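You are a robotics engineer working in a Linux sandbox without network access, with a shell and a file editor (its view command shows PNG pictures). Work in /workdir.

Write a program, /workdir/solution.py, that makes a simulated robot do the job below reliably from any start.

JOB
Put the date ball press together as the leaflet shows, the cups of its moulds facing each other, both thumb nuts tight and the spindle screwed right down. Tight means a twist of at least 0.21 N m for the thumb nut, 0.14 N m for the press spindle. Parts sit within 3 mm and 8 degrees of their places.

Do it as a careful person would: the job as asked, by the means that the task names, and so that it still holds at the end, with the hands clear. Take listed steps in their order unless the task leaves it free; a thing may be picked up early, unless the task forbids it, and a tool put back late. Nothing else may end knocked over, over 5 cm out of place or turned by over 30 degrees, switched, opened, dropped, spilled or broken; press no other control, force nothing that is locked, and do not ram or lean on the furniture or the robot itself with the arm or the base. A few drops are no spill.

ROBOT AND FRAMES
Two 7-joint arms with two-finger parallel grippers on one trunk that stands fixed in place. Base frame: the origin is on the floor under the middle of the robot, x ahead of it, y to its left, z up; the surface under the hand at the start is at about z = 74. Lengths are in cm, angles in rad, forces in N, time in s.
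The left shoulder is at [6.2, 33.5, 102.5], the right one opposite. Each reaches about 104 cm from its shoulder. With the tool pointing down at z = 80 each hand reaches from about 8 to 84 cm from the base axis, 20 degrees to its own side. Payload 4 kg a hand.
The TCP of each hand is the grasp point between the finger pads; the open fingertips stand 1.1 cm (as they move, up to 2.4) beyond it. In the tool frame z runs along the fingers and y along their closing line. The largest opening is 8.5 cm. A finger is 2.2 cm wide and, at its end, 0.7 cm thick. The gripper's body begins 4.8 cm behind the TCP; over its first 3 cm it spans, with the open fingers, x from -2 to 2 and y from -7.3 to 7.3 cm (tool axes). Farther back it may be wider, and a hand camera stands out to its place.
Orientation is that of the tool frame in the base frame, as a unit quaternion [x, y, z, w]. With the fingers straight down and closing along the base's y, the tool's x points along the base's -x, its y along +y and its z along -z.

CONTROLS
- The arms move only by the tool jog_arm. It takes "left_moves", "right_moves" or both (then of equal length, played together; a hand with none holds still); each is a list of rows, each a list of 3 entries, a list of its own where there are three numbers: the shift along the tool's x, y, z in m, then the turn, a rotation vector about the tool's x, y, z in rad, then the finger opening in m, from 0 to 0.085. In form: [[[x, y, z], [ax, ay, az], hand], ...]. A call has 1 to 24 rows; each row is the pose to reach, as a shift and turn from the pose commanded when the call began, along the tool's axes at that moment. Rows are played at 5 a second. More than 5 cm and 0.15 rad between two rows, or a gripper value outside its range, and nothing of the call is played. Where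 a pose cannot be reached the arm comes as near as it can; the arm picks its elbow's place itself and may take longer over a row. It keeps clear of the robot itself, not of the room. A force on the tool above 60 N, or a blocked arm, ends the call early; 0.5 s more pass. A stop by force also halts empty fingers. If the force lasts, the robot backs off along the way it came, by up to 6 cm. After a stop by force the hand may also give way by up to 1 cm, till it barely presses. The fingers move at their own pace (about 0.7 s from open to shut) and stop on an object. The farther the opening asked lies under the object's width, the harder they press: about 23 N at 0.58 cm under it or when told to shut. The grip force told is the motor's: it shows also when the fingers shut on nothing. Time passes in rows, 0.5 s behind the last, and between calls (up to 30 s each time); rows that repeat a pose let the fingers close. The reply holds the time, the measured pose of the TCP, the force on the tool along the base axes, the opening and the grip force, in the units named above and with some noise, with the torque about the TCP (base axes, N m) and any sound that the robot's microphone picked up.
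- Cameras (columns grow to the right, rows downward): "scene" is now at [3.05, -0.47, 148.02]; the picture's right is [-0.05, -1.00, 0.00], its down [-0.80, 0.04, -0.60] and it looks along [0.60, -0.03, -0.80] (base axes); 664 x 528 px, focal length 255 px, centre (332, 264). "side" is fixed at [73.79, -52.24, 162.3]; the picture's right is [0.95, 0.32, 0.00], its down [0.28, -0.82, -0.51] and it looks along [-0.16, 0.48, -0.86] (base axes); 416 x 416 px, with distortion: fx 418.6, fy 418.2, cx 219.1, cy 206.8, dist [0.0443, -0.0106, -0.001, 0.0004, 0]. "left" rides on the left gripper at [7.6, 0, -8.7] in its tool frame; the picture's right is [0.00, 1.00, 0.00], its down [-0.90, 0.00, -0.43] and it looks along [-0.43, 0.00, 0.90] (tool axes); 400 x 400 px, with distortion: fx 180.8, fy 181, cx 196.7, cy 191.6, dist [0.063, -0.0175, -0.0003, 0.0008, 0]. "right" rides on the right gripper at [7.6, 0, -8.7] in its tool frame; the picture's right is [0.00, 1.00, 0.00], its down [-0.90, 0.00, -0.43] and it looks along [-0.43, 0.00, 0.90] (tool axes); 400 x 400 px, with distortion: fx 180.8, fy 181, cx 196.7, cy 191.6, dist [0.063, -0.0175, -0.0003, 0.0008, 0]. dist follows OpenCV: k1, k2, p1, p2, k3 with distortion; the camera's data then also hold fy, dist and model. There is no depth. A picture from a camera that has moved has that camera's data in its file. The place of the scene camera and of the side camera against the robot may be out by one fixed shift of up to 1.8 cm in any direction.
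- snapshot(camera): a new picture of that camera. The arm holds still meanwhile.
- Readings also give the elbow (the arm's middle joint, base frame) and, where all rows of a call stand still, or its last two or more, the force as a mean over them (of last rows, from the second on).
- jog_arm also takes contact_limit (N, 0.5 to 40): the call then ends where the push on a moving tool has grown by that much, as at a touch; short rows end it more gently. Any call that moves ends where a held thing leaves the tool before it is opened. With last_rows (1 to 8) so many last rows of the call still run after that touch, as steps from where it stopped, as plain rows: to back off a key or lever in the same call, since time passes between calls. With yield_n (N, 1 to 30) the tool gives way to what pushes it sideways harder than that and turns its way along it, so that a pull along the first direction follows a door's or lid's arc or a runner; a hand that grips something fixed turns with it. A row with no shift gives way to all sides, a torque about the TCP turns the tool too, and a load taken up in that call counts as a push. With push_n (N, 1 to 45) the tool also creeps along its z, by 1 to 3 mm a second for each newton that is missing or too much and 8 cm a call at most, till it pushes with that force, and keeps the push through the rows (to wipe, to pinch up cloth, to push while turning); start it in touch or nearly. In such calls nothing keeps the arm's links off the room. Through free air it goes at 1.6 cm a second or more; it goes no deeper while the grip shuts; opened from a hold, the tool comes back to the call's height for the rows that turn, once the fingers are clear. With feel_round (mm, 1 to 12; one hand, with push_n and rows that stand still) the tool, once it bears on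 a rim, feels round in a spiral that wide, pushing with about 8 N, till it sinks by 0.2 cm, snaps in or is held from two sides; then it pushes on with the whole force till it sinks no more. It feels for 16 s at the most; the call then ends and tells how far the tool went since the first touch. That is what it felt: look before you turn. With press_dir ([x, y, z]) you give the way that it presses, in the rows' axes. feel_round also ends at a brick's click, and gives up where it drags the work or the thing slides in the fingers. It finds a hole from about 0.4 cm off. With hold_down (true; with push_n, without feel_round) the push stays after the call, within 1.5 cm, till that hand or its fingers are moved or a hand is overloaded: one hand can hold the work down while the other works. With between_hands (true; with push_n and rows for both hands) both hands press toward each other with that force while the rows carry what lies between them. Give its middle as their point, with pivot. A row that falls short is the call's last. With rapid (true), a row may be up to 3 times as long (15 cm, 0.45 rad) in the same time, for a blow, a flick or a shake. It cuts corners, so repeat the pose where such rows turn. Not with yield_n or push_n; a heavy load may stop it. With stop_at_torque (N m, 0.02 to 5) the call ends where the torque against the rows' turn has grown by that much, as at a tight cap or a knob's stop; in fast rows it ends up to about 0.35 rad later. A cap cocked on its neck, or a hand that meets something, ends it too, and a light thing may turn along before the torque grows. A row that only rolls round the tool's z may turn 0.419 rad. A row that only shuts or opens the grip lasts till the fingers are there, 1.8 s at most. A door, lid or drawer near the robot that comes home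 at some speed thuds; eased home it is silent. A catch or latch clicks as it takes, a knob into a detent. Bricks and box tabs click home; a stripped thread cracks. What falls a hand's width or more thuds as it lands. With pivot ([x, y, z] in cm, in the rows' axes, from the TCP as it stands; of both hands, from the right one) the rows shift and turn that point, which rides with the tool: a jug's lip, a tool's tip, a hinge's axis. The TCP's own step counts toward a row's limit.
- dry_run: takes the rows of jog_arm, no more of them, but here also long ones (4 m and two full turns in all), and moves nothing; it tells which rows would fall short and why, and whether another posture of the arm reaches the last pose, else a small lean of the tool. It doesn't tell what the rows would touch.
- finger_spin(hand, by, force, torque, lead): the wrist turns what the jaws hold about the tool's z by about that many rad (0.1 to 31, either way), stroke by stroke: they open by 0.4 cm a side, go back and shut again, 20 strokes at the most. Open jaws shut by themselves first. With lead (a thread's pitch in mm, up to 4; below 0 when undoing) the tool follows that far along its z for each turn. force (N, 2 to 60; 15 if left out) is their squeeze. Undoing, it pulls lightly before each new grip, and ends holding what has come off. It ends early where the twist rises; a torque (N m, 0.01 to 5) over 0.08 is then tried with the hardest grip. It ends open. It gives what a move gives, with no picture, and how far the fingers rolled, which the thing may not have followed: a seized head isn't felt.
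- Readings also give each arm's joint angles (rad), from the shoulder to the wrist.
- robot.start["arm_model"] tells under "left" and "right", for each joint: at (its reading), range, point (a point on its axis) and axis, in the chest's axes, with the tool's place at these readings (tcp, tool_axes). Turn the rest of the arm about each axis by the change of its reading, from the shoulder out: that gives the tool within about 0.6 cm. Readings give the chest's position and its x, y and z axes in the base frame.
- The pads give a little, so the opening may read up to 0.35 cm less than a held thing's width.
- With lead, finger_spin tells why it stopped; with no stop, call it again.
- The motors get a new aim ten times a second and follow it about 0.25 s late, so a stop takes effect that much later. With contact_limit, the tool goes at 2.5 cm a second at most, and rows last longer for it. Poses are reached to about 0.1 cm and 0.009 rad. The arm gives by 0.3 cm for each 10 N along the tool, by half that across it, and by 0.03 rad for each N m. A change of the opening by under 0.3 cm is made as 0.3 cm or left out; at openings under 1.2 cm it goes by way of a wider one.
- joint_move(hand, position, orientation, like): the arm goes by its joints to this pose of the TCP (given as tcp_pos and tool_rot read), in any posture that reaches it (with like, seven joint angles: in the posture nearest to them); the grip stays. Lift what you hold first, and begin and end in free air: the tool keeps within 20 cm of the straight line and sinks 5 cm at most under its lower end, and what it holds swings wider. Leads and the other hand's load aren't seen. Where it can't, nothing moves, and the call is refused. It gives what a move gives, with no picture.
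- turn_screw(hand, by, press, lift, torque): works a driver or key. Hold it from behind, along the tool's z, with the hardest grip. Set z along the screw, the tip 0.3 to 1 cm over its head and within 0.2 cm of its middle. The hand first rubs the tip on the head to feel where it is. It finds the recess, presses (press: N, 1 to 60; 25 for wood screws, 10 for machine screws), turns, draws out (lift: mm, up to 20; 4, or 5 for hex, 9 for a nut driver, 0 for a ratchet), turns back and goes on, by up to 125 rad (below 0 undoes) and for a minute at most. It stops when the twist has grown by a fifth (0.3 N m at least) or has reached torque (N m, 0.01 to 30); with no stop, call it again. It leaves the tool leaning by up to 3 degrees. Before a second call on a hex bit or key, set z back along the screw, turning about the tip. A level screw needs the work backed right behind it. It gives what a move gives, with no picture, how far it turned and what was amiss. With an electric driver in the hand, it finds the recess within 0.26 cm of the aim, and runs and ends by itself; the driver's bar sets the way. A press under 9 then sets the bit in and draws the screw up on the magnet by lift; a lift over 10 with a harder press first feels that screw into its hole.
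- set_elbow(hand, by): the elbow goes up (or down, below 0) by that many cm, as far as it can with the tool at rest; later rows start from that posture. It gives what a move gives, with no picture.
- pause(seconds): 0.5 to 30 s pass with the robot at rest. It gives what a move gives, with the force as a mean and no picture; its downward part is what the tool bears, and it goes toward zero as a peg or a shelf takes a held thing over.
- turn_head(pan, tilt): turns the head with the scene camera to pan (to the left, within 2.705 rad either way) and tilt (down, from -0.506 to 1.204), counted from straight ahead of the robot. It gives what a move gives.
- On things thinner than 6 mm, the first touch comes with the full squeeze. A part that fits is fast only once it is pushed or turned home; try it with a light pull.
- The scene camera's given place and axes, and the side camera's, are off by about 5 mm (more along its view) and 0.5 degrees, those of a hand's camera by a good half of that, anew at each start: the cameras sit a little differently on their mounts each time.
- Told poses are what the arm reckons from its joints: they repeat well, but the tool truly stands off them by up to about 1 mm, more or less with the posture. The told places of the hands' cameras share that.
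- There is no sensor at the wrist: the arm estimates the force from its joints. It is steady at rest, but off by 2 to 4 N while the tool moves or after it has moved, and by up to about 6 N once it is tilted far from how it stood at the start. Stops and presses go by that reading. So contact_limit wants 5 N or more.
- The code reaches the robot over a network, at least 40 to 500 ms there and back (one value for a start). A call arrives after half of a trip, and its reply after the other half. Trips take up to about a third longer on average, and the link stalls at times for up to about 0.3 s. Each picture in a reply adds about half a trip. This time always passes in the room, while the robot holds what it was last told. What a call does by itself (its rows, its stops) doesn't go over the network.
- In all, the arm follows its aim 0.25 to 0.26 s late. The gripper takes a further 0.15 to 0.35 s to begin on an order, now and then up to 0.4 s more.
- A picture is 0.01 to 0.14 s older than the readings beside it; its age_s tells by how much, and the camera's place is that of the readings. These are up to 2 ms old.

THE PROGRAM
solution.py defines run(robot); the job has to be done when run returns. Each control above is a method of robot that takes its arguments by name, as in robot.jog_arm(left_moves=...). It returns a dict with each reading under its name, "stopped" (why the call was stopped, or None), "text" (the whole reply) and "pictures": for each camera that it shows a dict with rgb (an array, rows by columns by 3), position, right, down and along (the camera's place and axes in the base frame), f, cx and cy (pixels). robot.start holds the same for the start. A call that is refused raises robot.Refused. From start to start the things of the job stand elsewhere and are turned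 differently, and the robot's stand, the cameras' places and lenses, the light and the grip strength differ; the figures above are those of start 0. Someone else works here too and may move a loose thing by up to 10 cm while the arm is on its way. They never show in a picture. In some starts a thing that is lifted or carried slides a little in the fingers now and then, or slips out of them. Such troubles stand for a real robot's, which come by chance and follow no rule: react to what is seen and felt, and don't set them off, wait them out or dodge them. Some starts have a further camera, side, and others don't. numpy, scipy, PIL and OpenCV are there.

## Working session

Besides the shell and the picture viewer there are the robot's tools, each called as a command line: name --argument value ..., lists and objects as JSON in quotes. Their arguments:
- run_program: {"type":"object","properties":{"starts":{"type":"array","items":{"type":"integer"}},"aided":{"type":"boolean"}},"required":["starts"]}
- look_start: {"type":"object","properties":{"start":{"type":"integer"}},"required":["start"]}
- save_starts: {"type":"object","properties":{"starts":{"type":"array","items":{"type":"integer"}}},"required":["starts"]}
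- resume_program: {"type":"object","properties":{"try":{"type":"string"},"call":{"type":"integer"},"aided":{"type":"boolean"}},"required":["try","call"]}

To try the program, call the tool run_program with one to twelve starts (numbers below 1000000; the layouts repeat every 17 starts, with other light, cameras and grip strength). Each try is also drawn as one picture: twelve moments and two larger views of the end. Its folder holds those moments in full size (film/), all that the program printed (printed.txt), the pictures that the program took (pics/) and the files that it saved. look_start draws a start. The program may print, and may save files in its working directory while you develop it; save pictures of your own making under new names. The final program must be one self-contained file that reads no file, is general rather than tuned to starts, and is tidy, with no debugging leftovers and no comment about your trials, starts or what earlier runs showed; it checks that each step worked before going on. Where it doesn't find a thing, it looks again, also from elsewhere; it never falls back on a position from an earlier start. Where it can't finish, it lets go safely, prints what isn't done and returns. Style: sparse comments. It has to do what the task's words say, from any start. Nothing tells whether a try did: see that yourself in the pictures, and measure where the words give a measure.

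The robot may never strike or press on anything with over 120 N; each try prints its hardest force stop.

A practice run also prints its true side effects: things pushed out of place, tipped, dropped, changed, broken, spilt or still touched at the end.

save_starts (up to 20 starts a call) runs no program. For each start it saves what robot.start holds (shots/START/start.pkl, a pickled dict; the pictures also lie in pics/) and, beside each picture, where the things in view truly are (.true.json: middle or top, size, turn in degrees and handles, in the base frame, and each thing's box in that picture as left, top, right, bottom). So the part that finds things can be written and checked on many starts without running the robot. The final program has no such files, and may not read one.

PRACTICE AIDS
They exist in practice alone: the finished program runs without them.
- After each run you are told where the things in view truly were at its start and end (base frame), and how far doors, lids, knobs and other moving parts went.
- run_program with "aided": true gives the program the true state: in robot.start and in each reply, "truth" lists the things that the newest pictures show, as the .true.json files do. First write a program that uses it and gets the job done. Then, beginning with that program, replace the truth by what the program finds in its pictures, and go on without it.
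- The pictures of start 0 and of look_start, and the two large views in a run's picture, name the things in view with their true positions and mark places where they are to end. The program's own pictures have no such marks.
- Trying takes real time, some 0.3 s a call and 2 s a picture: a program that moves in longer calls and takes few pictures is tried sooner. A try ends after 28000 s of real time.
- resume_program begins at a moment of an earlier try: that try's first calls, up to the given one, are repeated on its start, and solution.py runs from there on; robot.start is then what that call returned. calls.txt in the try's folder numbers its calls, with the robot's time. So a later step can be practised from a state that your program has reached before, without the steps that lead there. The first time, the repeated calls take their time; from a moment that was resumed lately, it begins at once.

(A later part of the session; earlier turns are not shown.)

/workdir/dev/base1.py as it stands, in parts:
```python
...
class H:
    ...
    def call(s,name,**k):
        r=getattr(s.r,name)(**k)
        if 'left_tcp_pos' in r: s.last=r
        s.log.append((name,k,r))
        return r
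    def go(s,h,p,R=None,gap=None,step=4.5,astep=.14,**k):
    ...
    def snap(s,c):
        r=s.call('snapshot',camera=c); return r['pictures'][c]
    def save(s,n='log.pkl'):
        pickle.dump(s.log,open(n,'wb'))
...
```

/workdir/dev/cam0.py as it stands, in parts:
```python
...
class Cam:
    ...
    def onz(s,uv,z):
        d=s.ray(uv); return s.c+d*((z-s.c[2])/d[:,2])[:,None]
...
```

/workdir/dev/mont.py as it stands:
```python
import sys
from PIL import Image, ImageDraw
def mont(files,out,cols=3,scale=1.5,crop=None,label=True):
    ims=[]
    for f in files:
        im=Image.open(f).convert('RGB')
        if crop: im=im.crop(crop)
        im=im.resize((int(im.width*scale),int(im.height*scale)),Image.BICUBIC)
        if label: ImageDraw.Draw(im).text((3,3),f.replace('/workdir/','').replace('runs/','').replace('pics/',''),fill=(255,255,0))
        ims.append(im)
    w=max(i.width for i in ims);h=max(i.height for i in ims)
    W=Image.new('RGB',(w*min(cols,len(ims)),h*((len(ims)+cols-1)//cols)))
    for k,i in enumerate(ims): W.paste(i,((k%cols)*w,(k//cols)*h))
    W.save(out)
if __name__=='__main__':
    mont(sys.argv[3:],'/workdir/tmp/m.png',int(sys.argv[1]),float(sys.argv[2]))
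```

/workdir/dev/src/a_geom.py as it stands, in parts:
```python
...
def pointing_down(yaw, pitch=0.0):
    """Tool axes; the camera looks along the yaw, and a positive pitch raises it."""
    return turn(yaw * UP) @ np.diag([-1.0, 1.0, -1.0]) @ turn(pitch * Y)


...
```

resume_program --try "017_start4" --call 208 --aided true

```text
start 4: the program ran to its end; ended at 966 s after 65 calls; force stops 0; side effects: none; picture: runs/018_start4/film.png
truly, at the start (base frame, cm): press base middle [62.6, -5.0, 80.1], turned 74.0 degrees; lower mould middle [50.0, 25.0, 75.8], turned -9.0 degrees; upper mould middle [66.2, 24.3, 76.2], turned -98.0 degrees; bridge bar middle [78.5, 16.0, 75.8], turned -94.0 degrees; coil spring middle [50.6, -25.6, 75.2], turned 0.0 degrees; coil spring middle [75.8, -32.0, 76.2], turned 70.0 degrees; thumb nut middle [60.5, -23.3, 75.7], turned 23.0 degrees; thumb nut middle [64.7, -38.5, 74.9], turned 13.0 degrees; press spindle middle [57.0, -29.0, 78.3], turned 90.0 degrees; peg board middle [64.5, -29.0, 75.6], turned -90.0 degrees; mould board middle [65.9, 24.4, 74.5], turned -98.0 degrees
truly, at the end (base frame, cm): press base middle [48.8, -0.5, 80.1], turned 90.0 degrees; lower mould middle [48.7, -0.5, 76.9], turned 90.0 degrees; upper mould middle [48.7, -0.5, 81.6], turned -90.0 degrees; bridge bar middle [48.8, -0.6, 84.9], turned -91.0 degrees; coil spring middle [48.9, 7.3, 79.2], turned 150.0 degrees; thumb nut middle [48.8, -8.3, 85.9], turned -171.0 degrees; thumb nut middle [48.8, 7.3, 85.9], turned 0.0 degrees; press spindle middle [48.8, -0.6, 86.3], turned 90.0 degrees; mould board middle [65.9, 24.4, 74.5], turned -98.0 degrees; peg board middle [64.5, -29.0, 75.6], turned -90.0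 degrees
robe 0.1 dM 0.62 q7 -1.733 5.0 [48.8, 7.3, 85.9] base 90.0 []
probe 0.15 dM 0.62 q7 -1.775 3.0 [48.8, 7.3, 85.9] base 90.0 []
probe 0.2 dM 0.66 q7 -1.824 2.0 [48.8, 7.3, 85.9] base 90.0 []
probe 0.25 dM 0.31 q7 -1.866 1.0 [48.8, 7.3, 85.9] base 90.0 []
probe 0.3 dM 0.49 q7 -1.911 1.0 [48.8, 7.3, 85.9] base 90.0 []
probe 0.35 dM 0.6 q7 -1.957 0.0 [48.8, 7.3, 85.9] base 90.0 []
probe 0.4 dM 0.6 q7 -2.002 0.0 [48.8, 7.3, 85.9] base 90.0 []
probe 0.45 dM 0.42 q7 -2.046 0.0 [48.8, 7.3, 85.9] base 90.0 []
probe 0.5 dM 0.33 q7 -2.091 0.0 [48.8, 7.3, 85.9] base 90.0 []
grip 0.06 6.08 0.1 [-0.2, -1.9, 2.8] None
go right [48.8  7.3 97. ] err [-0.09 -0.06  0.04] [ 0.001 -0.001 -0.   ] stop None F [-0.2, -2.4, 0.9] M [0.25, -0.02, 0.21] t 801.0
travel right [48.8 -0.6 97. ] err [-0.03   0.06  -0.01   0.003 -0.006  0.003] dq [ 0.01  0.    0.02 -0.01 -0.01  0.    0.01] dt 9.0 None
go right [48.8 -0.6 90.7] err [-0.02  0.03 -0.05] [ 0.004 -0.004 -0.003] stop None F [-1.6, -0.8, 1.4] M [-0.31, 0.06, 0.2] t 811.7
   ['fingers rolled: 16.93', 'strokes: 6'] [48.67, -0.55, 90.33] gap 6.72 F [-1.4, -1.4, 1.3] M [0.05, -0.08, 0.03] q7 -3.065 t 878.9
None 477.55638337135315
   TRUE press spindle [48.8, -0.6, 86.5] -160.0 0
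   TRUE upper mould [48.7, -0.5, 81.6] -90.0 0
   ['fingers rolled: 7.854', 'strokes: 5', 'stopped: the twist at the wrist rose to the torque asked for'] [48.71, -0.56, 90.06] gap 6.72 F [-0.6, -0.1, 1.8] M [0.0, -0.04, -0.11] q7 -1.035 t 934.5
the twist at the wrist rose to the torque asked for 561.2994356155396
   TRUE press spindle [48.8, -0.6, 86.3] 95.0 0
   TRUE upper mould [48.7, -0.5, 81.6] -90.0 0
grip 0.0 4.56 37.3 [-0.6, -0.1, 1.7] None
probe 0.05 dM 0.36 q7 -1.072 92.0 [48.8, -0.6, 86.3] base 90.0 []
probe 0.1 dM 0.56 q7 -1.11 90.0 [48.8, -0.6, 86.3] base 90.0 []
probe 0.15 dM 0.9 q7 -1.148 90.0 [48.8, -0.6, 86.3] base 90.0 []
probe 0.2 dM 0.8 q7 -1.19 90.0 [48.8, -0.6, 86.3] base 90.0 []
probe 0.25 dM 0.83 q7 -1.232 90.0 [48.8, -0.6, 86.3] base 90.0 []
probe 0.3 dM 0.68 q7 -1.276 90.0 [48.8, -0.6, 86.3] base 90.0 []
probe 0.35 dM 0.78 q7 -1.319 90.0 [48.8, -0.6, 86.3] base 90.0 []
probe 0.4 dM 0.76 q7 -1.365 90.0 [48.8, -0.6, 86.3] base 90.0 []
probe 0.45 dM 0.86 q7 -1.403 90.0 [48.8, -0.6, 86.3] base 90.0 []
probe 0.5 dM 1.03 q7 -1.449 90.0 [48.8, -0.6, 86.3] base 90.0 []
grip 0.07 7.0 0.1 [-1.0, -0.8, 1.1] None
go right [ 48.8  -0.6 102. ] err [ 0.02 -0.11  0.04] [ 0.002 -0.001  0.   ] stop None F [0.0, -1.1, 0.2] M [-0.13, 0.14, -0.04] t 965.7
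```

```bash
cd /workdir; head -20 runs/018_start4/printed.txt; python3 -c "
import pickle
L=pickle.load(open('runs/018_start4/log.pkl','rb'))
for n,k,r in L:
    if n=='finger_spin': print(k, [l for l in r['text'].split('\n') if not l.startswith(('left_','chest','head'))])
"
```

```text
   ['fingers rolled: 16.581', 'strokes: 6'] [48.67, 7.29, 88.97] gap 3.92 F [-0.3, -0.2, 0.6] M [-0.28, 0.0, 0.08] q7 -2.925 t 657.5
None dict_keys(['stopped', 'text', 'time', 'left_tcp_pos', 'left_tool_rot', 'left_ft_force', 'left_mean force', 'left_moment', 'left_finger_gap', 'left_gripper_force', 'left_joint angles', 'left_elbow', 'right_tcp_pos', 'right_tool_rot', 'right_ft_force', 'right_mean force', 'right_moment', 'right_finger_gap', 'right_gripper_force', 'right_joint angles', 'right_elbow', 'chest position', 'chest axes', 'head pan, tilt', 'fingers rolled', 'strokes', 'truth', 'pictures']) 107.4521541595459
   TRUE thumb nut [48.8, 7.3, 86.4] 152.0 0
   ['fingers rolled: 12.566', 'strokes: 5'] [48.74, 7.3, 88.79] gap 3.92 F [-1.4, -0.3, 0.3] M [-0.04, 0.03, -0.03] q7 -2.913 t 718.6
None dict_keys(['stopped', 'text', 'time', 'left_tcp_pos', 'left_tool_rot', 'left_ft_force', 'left_mean force', 'left_moment', 'left_finger_gap', 'left_gripper_force', 'left_joint angles', 'left_elbow', 'right_tcp_pos', 'right_tool_rot', 'right_ft_force', 'right_mean force', 'right_moment', 'right_finger_gap', 'right_gripper_force', 'right_joint angles', 'right_elbow', 'chest position', 'chest axes', 'head pan, tilt', 'fingers rolled', 'strokes', 'truth', 'pictures']) 202.90009808540344
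   TRUE thumb nut [48.8, 7.3, 86.1] 152.0 0
   ['fingers rolled: 8.988', 'strokes: 5', 'stopped: the twist at the wrist rose to the torque asked for'] [48.68, 7.35, 88.64] gap 3.92 F [-1.4, -0.3, 1.3] M [-0.14, -0.14, -0.03] q7 -1.656 t 772.6
the twist at the wrist rose to the torque asked for dict_keys(['stopped', 'text', 'time', 'left_tcp_pos', 'left_tool_rot', 'left_ft_force', 'left_mean force', 'left_moment', 'left_finger_gap', 'left_gripper_force', 'left_joint angles', 'left_elbow', 'right_tcp_pos', 'right_tool_rot', 'right_ft_force', 'right_mean force', 'right_moment', 'right_finger_gap', 'right_gripper_force', 'right_joint angles', 'right_elbow', 'chest position', 'chest axes', 'head pan, tilt', 'fingers rolled', 'strokes', 'truth', 'pictures']) 290.04754090309143
   TRUE thumb nut [48.8, 7.3, 85.9] 7.0 0
grip 0.0 2.6 38.4 [-2.3, -1.0, 2.4] None
probe 0.05 dM 0.5 q7 -1.693 7.0 [48.8, 7.3, 85.9] base 90.0 []
probe 0.1 dM 0.62 q7 -1.733 5.0 [48.8, 7.3, 85.9] base 90.0 []
probe 0.15 dM 0.62 q7 -1.775 3.0 [48.8, 7.3, 85.9] base 90.0 []
probe 0.2 dM 0.66 q7 -1.824 2.0 [48.8, 7.3, 85.9] base 90.0 []
probe 0.25 dM 0.31 q7 -1.866 1.0 [48.8, 7.3, 85.9] base 90.0 []
probe 0.3 dM 0.49 q7 -1.911 1.0 [48.8, 7.3, 85.9] base 90.0 []
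probe 0.35 dM 0.6 q7 -1.957 0.0 [48.8, 7.3, 85.9] base 90.0 []
probe 0.4 dM 0.6 q7 -2.002 0.0 [48.8, 7.3, 85.9] base 90.0 []
probe 0.45 dM 0.42 q7 -2.046 0.0 [48.8, 7.3, 85.9] base 90.0 []
probe 0.5 dM 0.33 q7 -2.091 0.0 [48.8, 7.3, 85.9] base 90.0 []
{'hand': 'right', 'by': 31, 'force': 15, 'torque': 0.3, 'lead': 1.25} ['time: 657.5', 'right_tcp_pos: [48.67, 7.29, 88.97]', 'right_tool_rot: [-0.341, 0.94, -0.001, -0.005]', 'right_ft_force: [-0.3, -0.2, 0.6]', 'right_mean force: [-0.34, -0.23, 0.67]', 'right_moment: [-0.28, 0.0, 0.08]', 'right_finger_gap: 3.92', 'right_gripper_force: 0.1', 'right_joint angles: [1.014, 0.831, 0.543, 1.187, -0.415, 1.243, -2.925]', 'right_elbow: [23.08, -6.8, 130.6]', 'fingers rolled: 16.581', 'strokes: 6']
{'hand': 'right', 'by': 31, 'force': 15, 'torque': 0.3, 'lead': 1.25} ['time: 718.6', 'right_tcp_pos: [48.74, 7.3, 88.79]', 'right_tool_rot: [-0.338, 0.941, 0.004, -0.008]', 'right_ft_force: [-1.4, -0.3, 0.3]', 'right_mean force: [-1.41, -0.3, 0.21]', 'right_moment: [-0.04, 0.03, -0.03]', 'right_finger_gap: 3.92', 'right_gripper_force: 0.1', 'right_joint angles: [1.018, 0.838, 0.565, 1.187, -0.445, 1.248, -2.913]', 'right_elbow: [23.1, -6.5, 130.39]', 'fingers rolled: 12.566', 'strokes: 5']
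{'hand': 'right', 'by': 31, 'force': 15, 'torque': 0.3, 'lead': 1.25} ['time: 772.6', 'right_tcp_pos: [48.68, 7.35, 88.64]', 'right_tool_rot: [0.869, -0.495, -0.008, 0.0]', 'right_ft_force: [-1.4, -0.3, 1.3]', 'right_mean force: [-1.69, -0.31, 1.3]', 'right_moment: [-0.14, -0.14, -0.03]', 'right_finger_gap: 3.92', 'right_gripper_force: 0.1', 'right_joint angles: [0.866, 0.796, 0.239, 1.192, -0.199, 1.182, -1.656]', 'right_elbow: [25.99, -10.41, 131.79]', 'fingers rolled: 8.988', 'strokes: 5', 'stopped: the twist at the wrist rose to the torque asked for']
{'hand': 'right', 'by': 25, 'force': 15, 'torque': 0.2, 'lead': 1.5} ['time: 878.9', 'right_tcp_pos: [48.67, -0.55, 90.33]', 'right_tool_rot: [-0.174, 0.985, -0.008, 0.002]', 'right_ft_force: [-1.4, -1.4, 1.3]', 'right_mean force: [-1.4, -1.4, 1.08]', 'right_moment: [0.05, -0.08, 0.03]', 'right_finger_gap: 6.72', 'right_gripper_force: 0.0', 'right_joint angles: [1.063, 0.74, 0.738, 1.407, -0.492, 1.187, -3.065]', 'right_elbow: [20.6, -8.28, 133.19]', 'fingers rolled: 16.93', 'strokes: 6']
{'hand': 'right', 'by': 25, 'force': 15, 'torque': 0.2, 'lead': 1.5} ['time: 934.5', 'right_tcp_pos: [48.71, -0.56, 90.06]', 'right_tool_rot: [0.977, -0.214, 0.003, 0.011]', 'right_ft_force: [-0.6, -0.1, 1.8]', 'right_mean force: [-0.76, -0.23, 1.62]', 'right_moment: [0.0, -0.04, -0.11]', 'right_finger_gap: 6.72', 'right_gripper_force: 0.2', 'right_joint angles: [0.728, 0.67, 0.122, 1.381, -0.063, 1.11, -1.035]', 'right_elbow: [25.9, -16.0, 135.41]', 'fingers rolled: 7.854', 'strokes: 5', 'stopped: the twist at the wrist rose to the torque asked for']
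```

View /workdir/runs/018_start4/film.png

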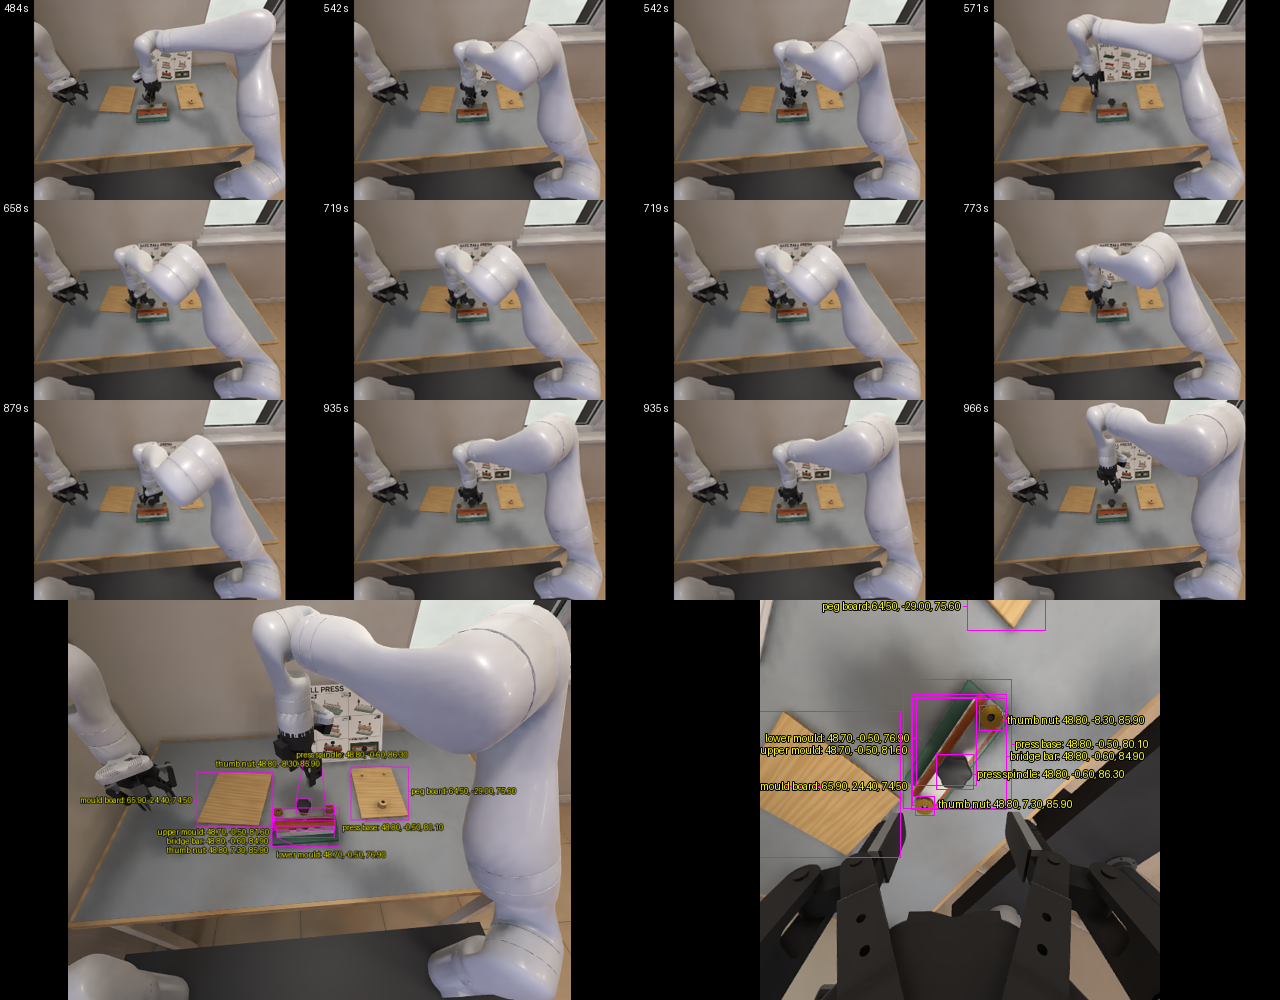

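```bash
cd /workdir
ls runs/004_start4/pics/*.png runs/006_start4/pics/*.png | head -60; python3 - <<'EOF'
import json
for s in range(17):
    T=json.load(open(f'/workdir/shots/{s}/pics/000_scene.true.json'))['things']
    print(s,' | '.join(f"{o['name'].split()[-1][:4] if o['name'] not in ('lower mould','upper mould','peg board','mould board') else o['name'][:3]} {o['centre'][0]:.0f},{o['centre'][1]:.0f},{o['centre'][2]:.1f} y{o['yaw']:.0f} t{o['tilt']}" for o in T))
EOF
```

```text
runs/004_start4/pics/000_left.png
runs/004_start4/pics/000_right.png
runs/004_start4/pics/000_scene.png
runs/004_start4/pics/000_side.png
runs/004_start4/pics/003_right.png
runs/004_start4/pics/006_right.png
runs/004_start4/pics/008_right.png
runs/004_start4/pics/010_right.png
runs/004_start4/pics/013_right.png
runs/004_start4/pics/015_right.png
runs/004_start4/pics/017_right.png
runs/004_start4/pics/020_right.png
runs/004_start4/pics/023_right.png
runs/004_start4/pics/027_left.png
runs/004_start4/pics/029_left.png
runs/004_start4/pics/032_left.png
runs/006_start4/pics/000_left.png
runs/006_start4/pics/000_right.png
runs/006_start4/pics/000_scene.png
runs/006_start4/pics/000_side.png
runs/006_start4/pics/003_left.png
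runs/006_start4/pics/006_left.png
runs/006_start4/pics/009_left.png
runs/006_start4/pics/013_left.png
runs/006_start4/pics/014_side.png
0 base 62,-8,80.1 y156 t0 | low 49,26,75.8 y-47 t5 | upp 66,25,76.2 y-92 t0 | bar 74,31,76.1 y-106 t0 | spri 58,-24,76.2 y-5 t0 | spri 72,-38,76.2 y-29 t0 | nut 72,-24,75.7 y-24 t0 | nut 67,-35,75.7 y83 t0 | spin 60,-29,78.3 y83 t0 | peg 67,-30,75.6 y-97 t0 | mou 66,25,74.5 y-92 t0
1 base 68,5,80.1 y-177 t0 | low 48,34,75.9 y180 t5 | upp 63,33,76.2 y79 t0 | bar 77,36,75.9 y-126 t7 | spri 74,-24,76.2 y29 t0 | spri 79,-20,74.9 y88 t90 | nut 67,-14,75.7 y63 t0 | nut 63,-19,75.7 y-114 t0 | spin 54,-15,77.5 y140 t95 | peg 64,-18,75.6 y-92 t0 | mou 62,32,74.5 y-93 t0
2 base 68,2,80.1 y-140 t0 | low 46,29,75.6 y-113 t5 | upp 64,28,76.2 y-89 t0 | bar 58,27,76.1 y96 t0 | spri 72,-15,75.2 y-41 t0 | spri 69,-27,76.2 y42 t0 | nut 68,-20,75.7 y121 t0 | nut 64,-26,75.7 y-74 t0 | spin 58,-23,78.3 y85 t0 | mou 63,28,74.5 y-89 t0 | peg 65,-24,75.6 y-95 t0
3 base 60,0,80.1 y111 t0 | low 42,25,75.8 y156 t4 | upp 60,26,76.2 y-88 t0 | bar 74,34,75.8 y-120 t7 | spri 74,-21,74.9 y90 t90 | spri 66,-33,75.2 y-107 t0 | nut 63,-15,75.3 y-101 t54 | nut 56,-26,75.7 y167 t0 | spin 48,-23,77.5 y-10 t95 | mou 59,26,74.5 y-88 t0 | peg 60,-24,75.6 y-90 t0 | leaf 88,0,87.3 y-89 t0
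4 base 63,-5,80.1 y74 t0 | low 50,25,75.8 y-9 t5 | upp 66,24,76.2 y-98 t0 | bar 78,16,75.8 y-94 t19 | spri 51,-26,75.2 y0 t0 | spri 76,-32,76.2 y70 t0 | nut 60,-23,75.7 y23 t0 | nut 65,-38,74.9 y13 t18 | spin 57,-29,78.3 y90 t0 | peg 64,-29,75.6 y-90 t0 | mou 66,24,74.5 y-98 t0
5 base 67,5,80.1 y15 t0 | low 56,35,76.1 y-107 t0 | upp 65,32,76.2 y-107 t0 | bar 76,37,76.1 y100 t0 | spri 60,-7,76.2 y155 t0 | spri 49,-16,74.9 y90 t90 | nut 63,-12,75.7 y73 t0 | nut 65,-18,75.7 y90 t0 | spin 57,-14,78.3 y90 t0 | peg 64,-14,75.6 y-90 t0 | mou 64,32,74.5 y-107 t0
6 base 59,0,80.1 y169 t0 | low 47,24,76.1 y118 t0 | upp 60,26,76.2 y-88 t0 | bar 73,32,76.0 y130 t7 | spri 61,-18,76.2 y-23 t0 | spri 74,-23,74.9 y-83 t90 | nut 52,-21,75.7 y-159 t0 | nut 63,-26,75.7 y174 t0 | spin 45,-26,76.5 y-118 t95 | mou 59,26,74.5 y-88 t0 | peg 59,-25,75.6 y-81 t0
7 base 69,9,80.1 y-176 t0 | low 49,30,75.9 y166 t5 | upp 64,30,76.2 y-88 t0 | bar 71,36,76.1 y-78 t0 | spri 75,-26,75.2 y-168 t0 | spri 70,-18,76.2 y-142 t0 | nut 66,-13,75.7 y95 t0 | nut 66,-27,74.9 y-153 t18 | spin 55,-20,77.5 y60 t95 | peg 64,-18,75.6 y-85 t0 | mou 64,29,74.5 y-88 t0
8 base 57,11,80.1 y-56 t0 | low 45,44,75.8 y15 t4 | upp 62,40,76.2 y-101 t0 | bar 72,48,76.1 y-82 t0 | spri 64,-15,76.2 y-14 t0 | spri 72,-18,76.2 y26 t0 | nut 59,-11,75.7 y164 t0 | nut 63,-20,75.7 y62 t0 | spin 48,-15,77.5 y-146 t95 | peg 60,-13,75.6 y-81 t0 | mou 61,40,74.5 y-101 t0
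9 base 69,5,80.1 y91 t0 | low 50,33,75.9 y-140 t5 | upp 65,35,76.2 y-78 t0 | bar 73,36,76.1 y-78 t0 | spri 76,-18,76.2 y-24 t0 | spri 61,-15,76.2 y137 t0 | nut 68,-15,75.7 y74 t0 | nut 66,-24,75.7 y-25 t0 | spin 55,-19,77.4 y34 t95 | peg 64,-18,75.6 y-89 t0 | mou 65,35,74.5 y-78 t0
10 base 62,-0,80.1 y-99 t0 | low 43,28,75.8 y-17 t4 | upp 60,29,76.2 y-94 t0 | bar 74,20,75.5 y80 t20 | spri 44,-24,74.9 y-89 t90 | spri 67,-25,76.2 y84 t0 | nut 62,-19,75.7 y5 t0 | nut 61,-34,74.9 y76 t16 | spin 59,-24,77.5 y40 t95 | peg 60,-24,75.6 y-89 t0 | mou 60,29,74.5 y-94 t0
11 base 63,2,80.1 y-151 t0 | low 44,29,75.6 y93 t13 | upp 60,29,76.2 y-82 t0 | bar 72,29,76.1 y-115 t0 | spri 73,-25,75.2 y-128 t0 | spri 68,-35,74.9 y171 t90 | nut 65,-18,75.7 y180 t0 | nut 64,-26,75.7 y56 t0 | spin 46,-21,77.5 y82 t95 | peg 60,-22,75.6 y-99 t0 | mou 60,29,74.5 y-82 t0
12 base 64,-5,80.1 y4 t0 | low 48,27,75.7 y82 t8 | upp 63,21,76.2 y-110 t0 | bar 75,27,76.1 y77 t0 | spri 73,-32,76.2 y19 t0 | spri 77,-37,74.9 y-101 t90 | nut 66,-26,75.7 y78 t0 | nut 66,-38,75.7 y91 t0 | spin 53,-30,77.5 y23 t95 | peg 64,-31,75.6 y-102 t0 | mou 63,22,74.5 y-110 t0 | leaf 94,-18,87.3 y-90 t0
13 base 67,-14,80.1 y-20 t0 | low 53,24,75.1 y94 t0 | upp 73,18,76.2 y85 t0 | bar 78,20,76.1 y-93 t0 | spri 83,-35,75.2 y-10 t0 | spri 71,-34,76.2 y82 t0 | nut 70,-29,75.7 y90 t0 | nut 70,-38,75.7 y90 t0 | spin 58,-32,77.5 y142 t95 | peg 70,-34,75.6 y-90 t0
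14 base 61,-4,80.1 y177 t0 | low 50,22,76.1 y-93 t0 | upp 57,20,76.2 y-97 t0 | bar 70,20,76.1 y-53 t0 | spri 44,-24,74.9 y-89 t90 | spri 69,-29,76.2 y23 t0 | nut 62,-20,75.2 y-57 t51 | nut 62,-34,75.7 y23 t0 | spin 52,-29,78.3 y90 t0 | peg 60,-29,75.6 y-90 t0 | mou 59,22,74.5 y-93 t0
15 base 64,6,80.1 y176 t0 | low 46,31,76.0 y151 t5 | upp 60,30,76.2 y-99 t0 | bar 68,28,76.1 y-99 t0 | spri 70,-23,76.2 y-77 t0 | spri 75,-19,74.9 y-91 t90 | nut 63,-20,75.7 y-84 t0 | nut 62,-33,74.9 y37 t16 | spin 52,-23,78.3 y85 t0 | peg 59,-23,75.6 y-95 t0 | mou 59,30,74.5 y-99 t0 | leaf 88,-1,87.3 y-93 t0
16 base 65,-4,80.1 y72 t0 | low 50,21,75.9 y73 t9 | upp 64,22,76.2 y-90 t0 | bar 78,23,75.8 y-97 t15 | spri 74,-40,74.9 y-177 t90 | spri 77,-21,76.2 y-65 t0 | nut 66,-26,75.7 y32 t0 | nut 68,-39,75.3 y-8 t90 | spin 57,-28,78.3 y88 t0 | peg 65,-29,75.6 y-92 t0 | mou 64,22,74.5 y-90 t0
```

```bash
cd /workdir && python3 dev/mont.py 3 1.3 runs/004_start4/pics/003_right.png runs/004_start4/pics/008_right.png runs/004_start4/pics/013_right.png runs/004_start4/pics/020_right.png runs/004_start4/pics/029_left.png runs/006_start4/pics/006_left.png
```

```text
(no output)
```

View /workdir/tmp/m.png

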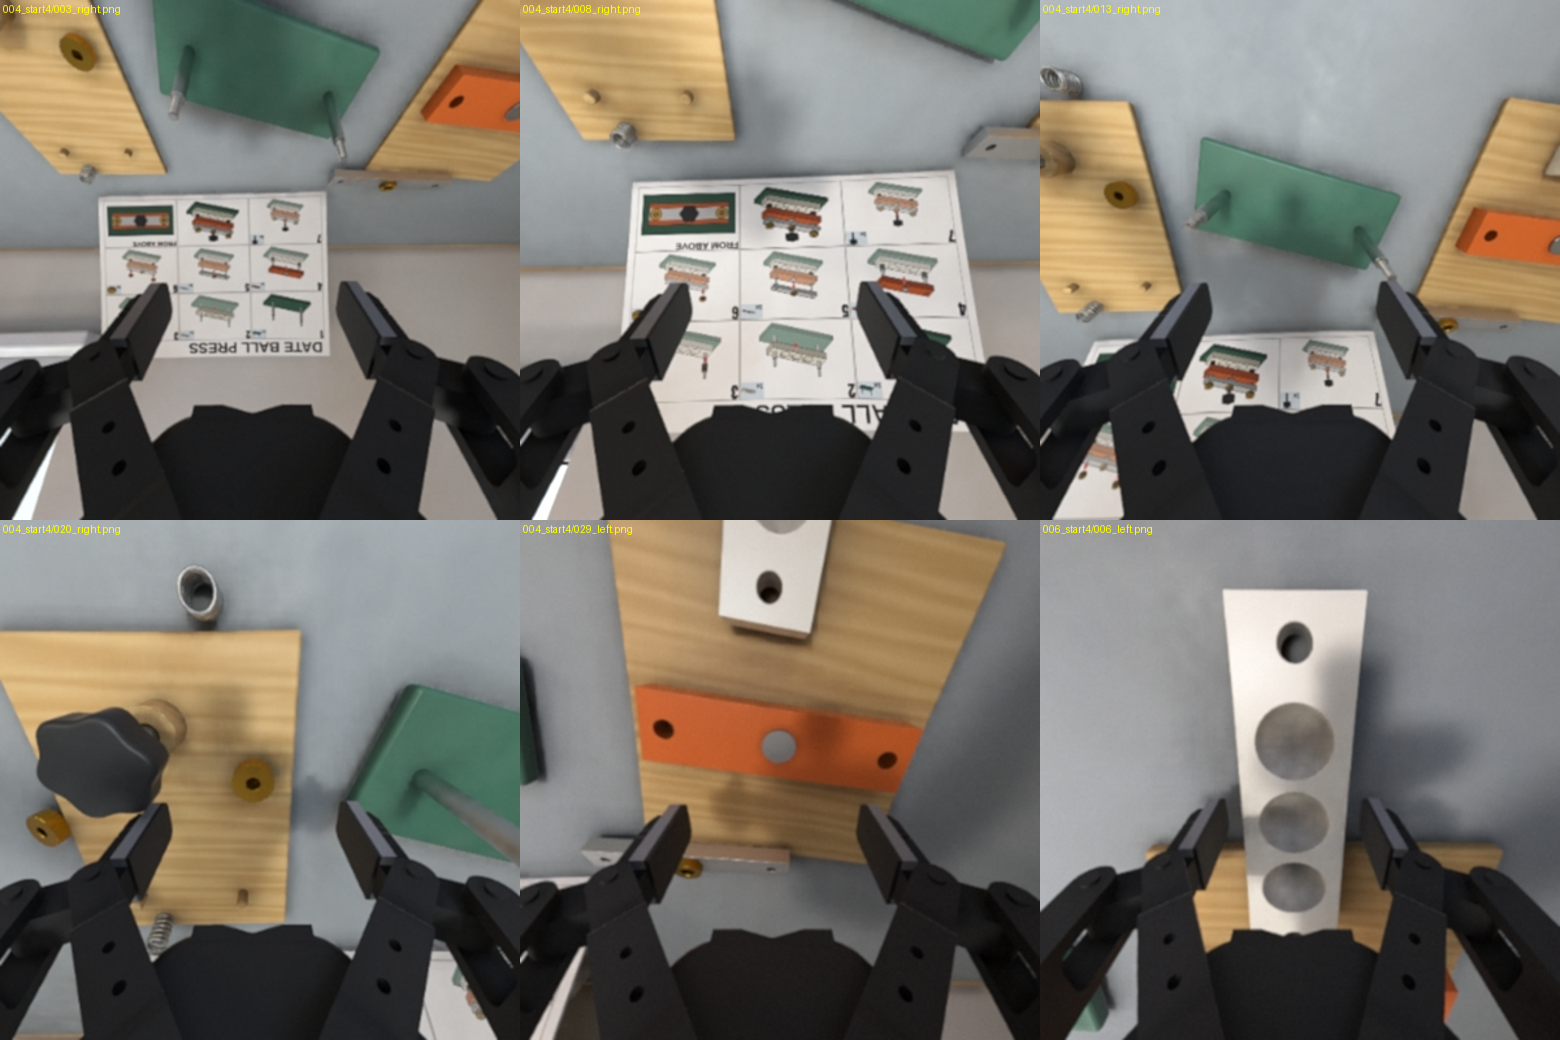

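```bash
cd /workdir && python3 - <<'EOF'
import sys; sys.path.insert(0,'dev')
from mont import mont
mont([f'shots/{s}/pics/000_scene.png' for s in range(16)],'tmp/m.png',4,1.1,crop=(130,150,500,370))
EOF
```

```text
(no output)
```

View /workdir/tmp/m.png

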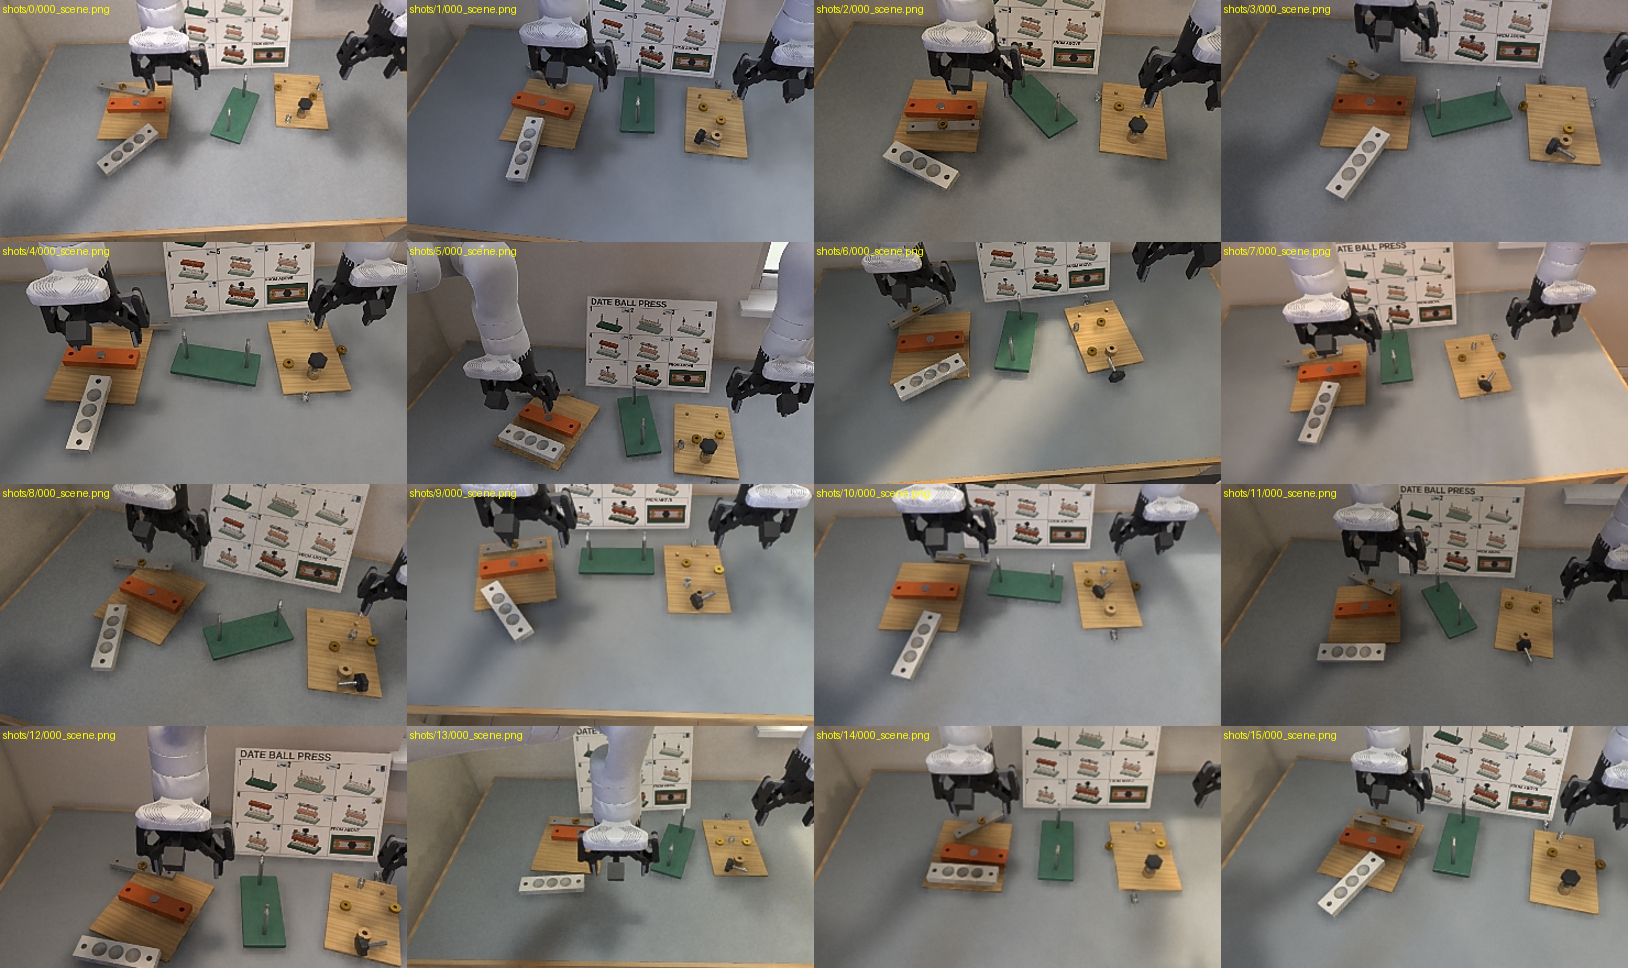

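```bash
cd /workdir
python3 - <<'EOF'
import pickle,numpy as np
from scipy.spatial.transform import Rotation as R
for s in (0,3,7,12):
    st=pickle.load(open(f'shots/{s}/start.pkl','rb'))
    for h in ('left','right'):
        p=st['pictures'][h]; T=R.from_quat(st[h+'_tool_rot']).as_matrix()
        print(s,h,np.round(T.T@(np.array(p['position'])-st[h+'_tcp_pos']),2),np.round(T.T@np.array(p['along']),4),np.round(T.T@np.array(p['right']),4),p['f'],p['cx'],p['cy'],p['dist'],p['rgb'].shape)
print({k:v for k,v in p.items() if k!='rgb'})
import sys; sys.path.insert(0,'dev')
from cam0 import Cam
for s in (0,3,7,12):
    st=pickle.load(open(f'shots/{s}/start.pkl','rb')); print(s,st['chest position'],st['left_tcp_pos'],st['right_tcp_pos'])
c=Cam('start0/pics/000_scene'); print(c.onz([[95,370],[580,346],[178,190],[495,187]],74))
EOF
```

```text
0 left [ 7.68  0.04 -8.64] [-0.431   0.      0.9023] [1.6e-03 1.0e+00 7.0e-04] 180.8 196.7 191.6 [ 0.063  -0.0175 -0.0003  0.0008  0.    ] (400, 400, 3)
0 right [ 7.63  0.08 -8.61] [-4.315e-01  5.000e-04  9.021e-01] [ 1.e-04  1.e+00 -5.e-04] 180.8 196.7 191.6 [ 0.063  -0.0175 -0.0003  0.0008  0.    ] (400, 400, 3)
3 left [ 7.7  -0.08 -8.65] [-4.310e-01  5.000e-04  9.024e-01] [ 3.e-04  1.e+00 -4.e-04] 180.8 196.7 191.6 [ 0.063  -0.0175 -0.0003  0.0008  0.    ] (400, 400, 3)
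3 right [ 7.71  0.06 -8.69] [-4.299e-01  5.000e-04  9.029e-01] [ 4.e-04  1.e+00 -4.e-04] 180.8 196.7 191.6 [ 0.063  -0.0175 -0.0003  0.0008  0.    ] (400, 400, 3)
7 left [ 7.69  0.04 -8.7 ] [-4.303e-01  2.000e-04  9.027e-01] [1.3e-03 1.0e+00 3.0e-04] 180.8 196.7 191.6 [ 0.063  -0.0175 -0.0003  0.0008  0.    ] (400, 400, 3)
7 right [ 7.58  0.05 -8.66] [-4.307e-01 -3.000e-04  9.025e-01] [0.0015 1.     0.0011] 180.8 196.7 191.6 [ 0.063  -0.0175 -0.0003  0.0008  0.    ] (400, 400, 3)
12 left [ 7.61 -0.08 -8.67] [-0.4286  0.0021  0.9035] [ 5.e-04  1.e+00 -2.e-03] 180.8 196.7 191.6 [ 0.063  -0.0175 -0.0003  0.0008  0.    ] (400, 400, 3)
12 right [ 7.7   0.07 -8.65] [-0.4302  0.0011  0.9028] [-5.0e-04  1.0e+00 -1.5e-03] 180.8 196.7 191.6 [ 0.063  -0.0175 -0.0003  0.0008  0.    ] (400, 400, 3)
{'position': array([ 46.33, -31.77, 107.31]), 'right': array([-0.0015,  1.    ,  0.0015]), 'down': array([9.028e-01, 8.000e-04, 4.302e-01]), 'along': array([ 0.4302,  0.002 , -0.9028]), 'f': 180.8, 'cx': 196.7, 'cy': 191.6, 'fy': 181.0, 'dist': array([ 0.063 , -0.0175, -0.0003,  0.0008,  0.    ]), 'model': 'radial', 'age_s': 0.027}
0 [0.0, 0.0, 102.5] [45.26, 8.05, 105.75] [44.14, -31.69, 108.4]
3 [-0.0, 0.0, 102.5] [52.49, 14.11, 103.18] [46.23, -28.62, 103.81]
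7 [-0.01, 0.0, 102.5] [43.58, 14.71, 106.86] [47.86, -25.78, 103.82]
12 [-0.02, 0.01, 102.47] [45.11, 8.73, 107.11] [54.03, -31.82, 98.66]
[[ 25.11763635  63.83134002  74.        ]
 [ 24.32106884 -74.0288765   74.        ]
 [104.16037667  65.01358271  74.        ]
 [ 98.44039032 -81.59782144  74.        ]]
```

```bash
cd /workdir && python3 - <<'EOF'
import pickle,numpy as np
from scipy.spatial.transform import Rotation as R
for run in ('004','008','011','017'):
    L=pickle.load(open(f'runs/{run}_start4/log.pkl','rb')); last=None
    for n,k,r in L:
        if 'left_tcp_pos' in r: last=r
        if n=='snapshot' and k['camera'] in('left','right') and last:
            h=k['camera']; p=r['pictures'][h]; T=R.from_quat(last[h+'_tool_rot']).as_matrix()
            print(run,h,np.round(T.T@(np.array(p['position'])-last[h+'_tcp_pos']),2),np.round(T.T@np.array(p['along']),4),np.round(T.T@np.array(p['right']),4),last[h+'_tcp_pos'],last[h+'_tool_rot'])
EOF
```

```text
004 right [ 7.71 -0.06 -8.72] [-0.4334  0.0039  0.9011] [-6.0e-04  1.0e+00 -4.6e-03] [59.97, -6.0, 101.93] [0.001, 0.954, -0.003, 0.298]
004 right [ 7.72 -0.1  -8.65] [-4.337e-01  9.000e-04  9.011e-01] [-0.0031  1.     -0.0025] [72.04, -5.9, 100.06] [-0.003, 0.976, 0.005, 0.216]
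004 right [ 7.62 -0.06 -8.69] [-4.285e-01  4.000e-04  9.035e-01] [-1.e-04  1.e+00 -5.e-04] [73.92, -16.07, 97.1] [0.001, 0.976, 0.001, 0.219]
004 right [ 7.8  -0.05 -8.72] [-0.4303  0.0057  0.9027] [ 0.0011  1.     -0.0057] [74.15, 3.97, 96.93] [0.003, 0.976, -0.005, 0.218]
004 right [ 7.67 -0.04 -8.7 ] [-0.4279  0.001   0.9038] [-0.0013  1.     -0.0017] [62.03, -5.01, 93.02] [-0.003, 1.0, 0.003, 0.0]
004 right [ 7.67 -0.07 -8.66] [-0.4274 -0.002   0.9041] [-0.001   1.      0.0017] [54.96, -11.99, 90.08] [0.001, 0.976, 0.001, 0.217]
004 right [ 7.68  0.   -8.65] [-0.4298 -0.0032  0.9028] [-0.0038  1.      0.0018] [57.99, -29.02, 88.0] [-0.003, 1.0, 0.001, -0.003]
004 right [ 7.65 -0.06 -8.69] [-0.429   0.0015  0.9033] [-0.001   1.     -0.0021] [60.44, -23.14, 80.84] [0.002, 1.0, -0.002, 0.001]
004 right [ 7.64 -0.09 -8.65] [-0.4297  0.0014  0.903 ] [-0.0013  1.     -0.0022] [52.14, -25.61, 79.98] [-0.002, 1.0, 0.001, 0.0]
004 left [ 7.59 -0.02 -8.66] [-0.43    0.0016  0.9028] [-8.0e-04  1.0e+00 -2.2e-03] [53.95, 25.15, 84.04] [0.0, 1.0, 0.0, 0.0]
004 left [ 7.52 -0.02 -8.77] [-0.4354  0.002   0.9002] [-6.0e-04  1.0e+00 -2.5e-03] [67.95, 24.02, 83.91] [0.0, 1.0, 0.0, -0.003]
004 left [ 7.63  0.01 -8.69] [-0.4308 -0.0012  0.9024] [-2.3e-03  1.0e+00  2.0e-04] [75.11, 16.94, 84.09] [-0.001, 0.996, 0.003, 0.09]
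008 right [ 7.65 -0.07 -8.65] [-0.4303  0.0015  0.9027] [-0.0018  1.     -0.0027] [50.56, -25.59, 81.15] [-0.001, 1.0, 0.001, 0.0]
008 right [ 7.7  -0.05 -8.64] [-0.4301  0.0024  0.9028] [-2.0e-04  1.0e+00 -2.8e-03] [50.66, -25.66, 77.56] [0.001, 1.0, -0.003, -0.001]
008 right [ 7.65 -0.08 -8.66] [-4.293e-01  2.000e-04  9.032e-01] [-5.e-04  1.e+00 -4.e-04] [50.57, -25.61, 92.19] [0.0, 1.0, 0.003, 0.001]
008 right [ 7.66 -0.07 -8.68] [-0.4311  0.0012  0.9023] [-0.0022  1.     -0.0024] [48.78, -8.3, 90.49] [-0.001, 1.0, 0.0, -0.001]
008 right [ 7.66 -0.08 -8.69] [-0.4285  0.0015  0.9035] [-0.0016  1.     -0.0025] [48.89, -8.33, 81.99] [-0.001, 1.0, 0.0, 0.0]
008 right [ 7.67 -0.08 -8.66] [-0.4304  0.0017  0.9026] [-0.0011  1.     -0.0023] [75.85, -31.94, 82.13] [-0.002, 1.0, 0.001, 0.001]
008 right [ 7.57 -0.06 -8.81] [-0.432   0.0026  0.9019] [-0.001   1.     -0.0034] [75.71, -32.09, 78.43] [0.002, 1.0, -0.002, -0.002]
008 right [ 7.66  0.02 -8.68] [-4.308e-01 -8.000e-04  9.025e-01] [-1.4e-03  1.0e+00  3.0e-04] [75.83, -32.06, 93.22] [-0.002, 1.0, 0.0, 0.0]
008 right [ 7.71 -0.07 -8.68] [-0.43    0.0022  0.9028] [ 7.0e-04  1.0e+00 -2.1e-03] [48.78, 7.24, 90.52] [0.002, 1.0, 0.002, -0.003]
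008 right [ 7.67 -0.06 -8.65] [-0.43    0.0013  0.9028] [-8.0e-04  1.0e+00 -1.9e-03] [48.8, 7.29, 88.7] [0.001, 1.0, 0.002, -0.003]
008 left [ 7.69 -0.06 -8.73] [-0.4328 -0.001   0.9015] [-1.5e-03  1.0e+00  2.0e-04] [66.22, 24.3, 92.01] [-0.656, 0.754, -0.017, -0.021]
008 left [ 7.68  0.07 -8.64] [-0.4327 -0.0043  0.9016] [-0.0028  1.      0.0034] [48.91, -0.45, 90.01] [0.709, -0.705, 0.02, 0.02]
011 left [ 7.66 -0.06 -8.63] [-4.342e-01  3.000e-04  9.008e-01] [-0.0017  1.     -0.0011] [48.68, -0.58, 92.05] [-0.706, 0.708, -0.001, 0.0]
017 right [ 7.67  0.01 -8.67] [-4.311e-01 -1.000e-04  9.024e-01] [-9.e-04  1.e+00 -2.e-04] [48.68, -0.56, 90.77] [-0.497, 0.868, 0.0, -0.006]
017 right [ 7.54 -0.05 -8.7 ] [-0.4282 -0.001   0.9037] [-0.0024  1.     -0.    ] [64.66, -39.16, 77.19] [0.7, 0.697, 0.11, -0.111]
017 right [ 7.53 -0.03 -8.57] [-0.4291 -0.0033  0.9033] [-4.0e-04  1.0e+00  3.5e-03] [48.79, 7.37, 90.57] [0.709, 0.705, 0.002, 0.0]
```

```bash
cd /workdir && cat > dev/e15.py <<'EOF'
def rel(h,s):
    r=h.call('pause',seconds=.5); p=h.snap(s); T=Rot.from_quat(r[s+'_tool_rot']).as_matrix()
    print(r['time'],r[s+'_tcp_pos'],r[s+'_tool_rot'],r[s+'_joint angles'],'cam',p['position'],p['along'],np.round(T.T@(np.array(p['position'])-r[s+'_tcp_pos']),2))
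def run(robot):
    h=H(robot)
    for i in range(3): rel(h,'right')
    for P in ([55,-28,100],[60,-22,95],[50,-22,95]):
        h.go('right',P,pointing_down(0))
        p=h.snap('right'); print('   now',h.last['right_tcp_pos'],h.last['right_joint angles'],p['position'],p['along'])
        for i in range(5): rel(h,'right')
    for i in range(8):
        r=h.call('pause',seconds=.5); print(r['time'],r['right_tcp_pos'],r['right_tool_rot'],r['right_joint angles'])
    for i in range(6):
        p=h.snap('right'); print(p['position'],p['along'],p['age_s'])
    h.save()
EOF
cat dev/src/a_geom.py dev/kin.py dev/base1.py dev/base2.py dev/e15.py > solution.py
```

```text
(no output)
```

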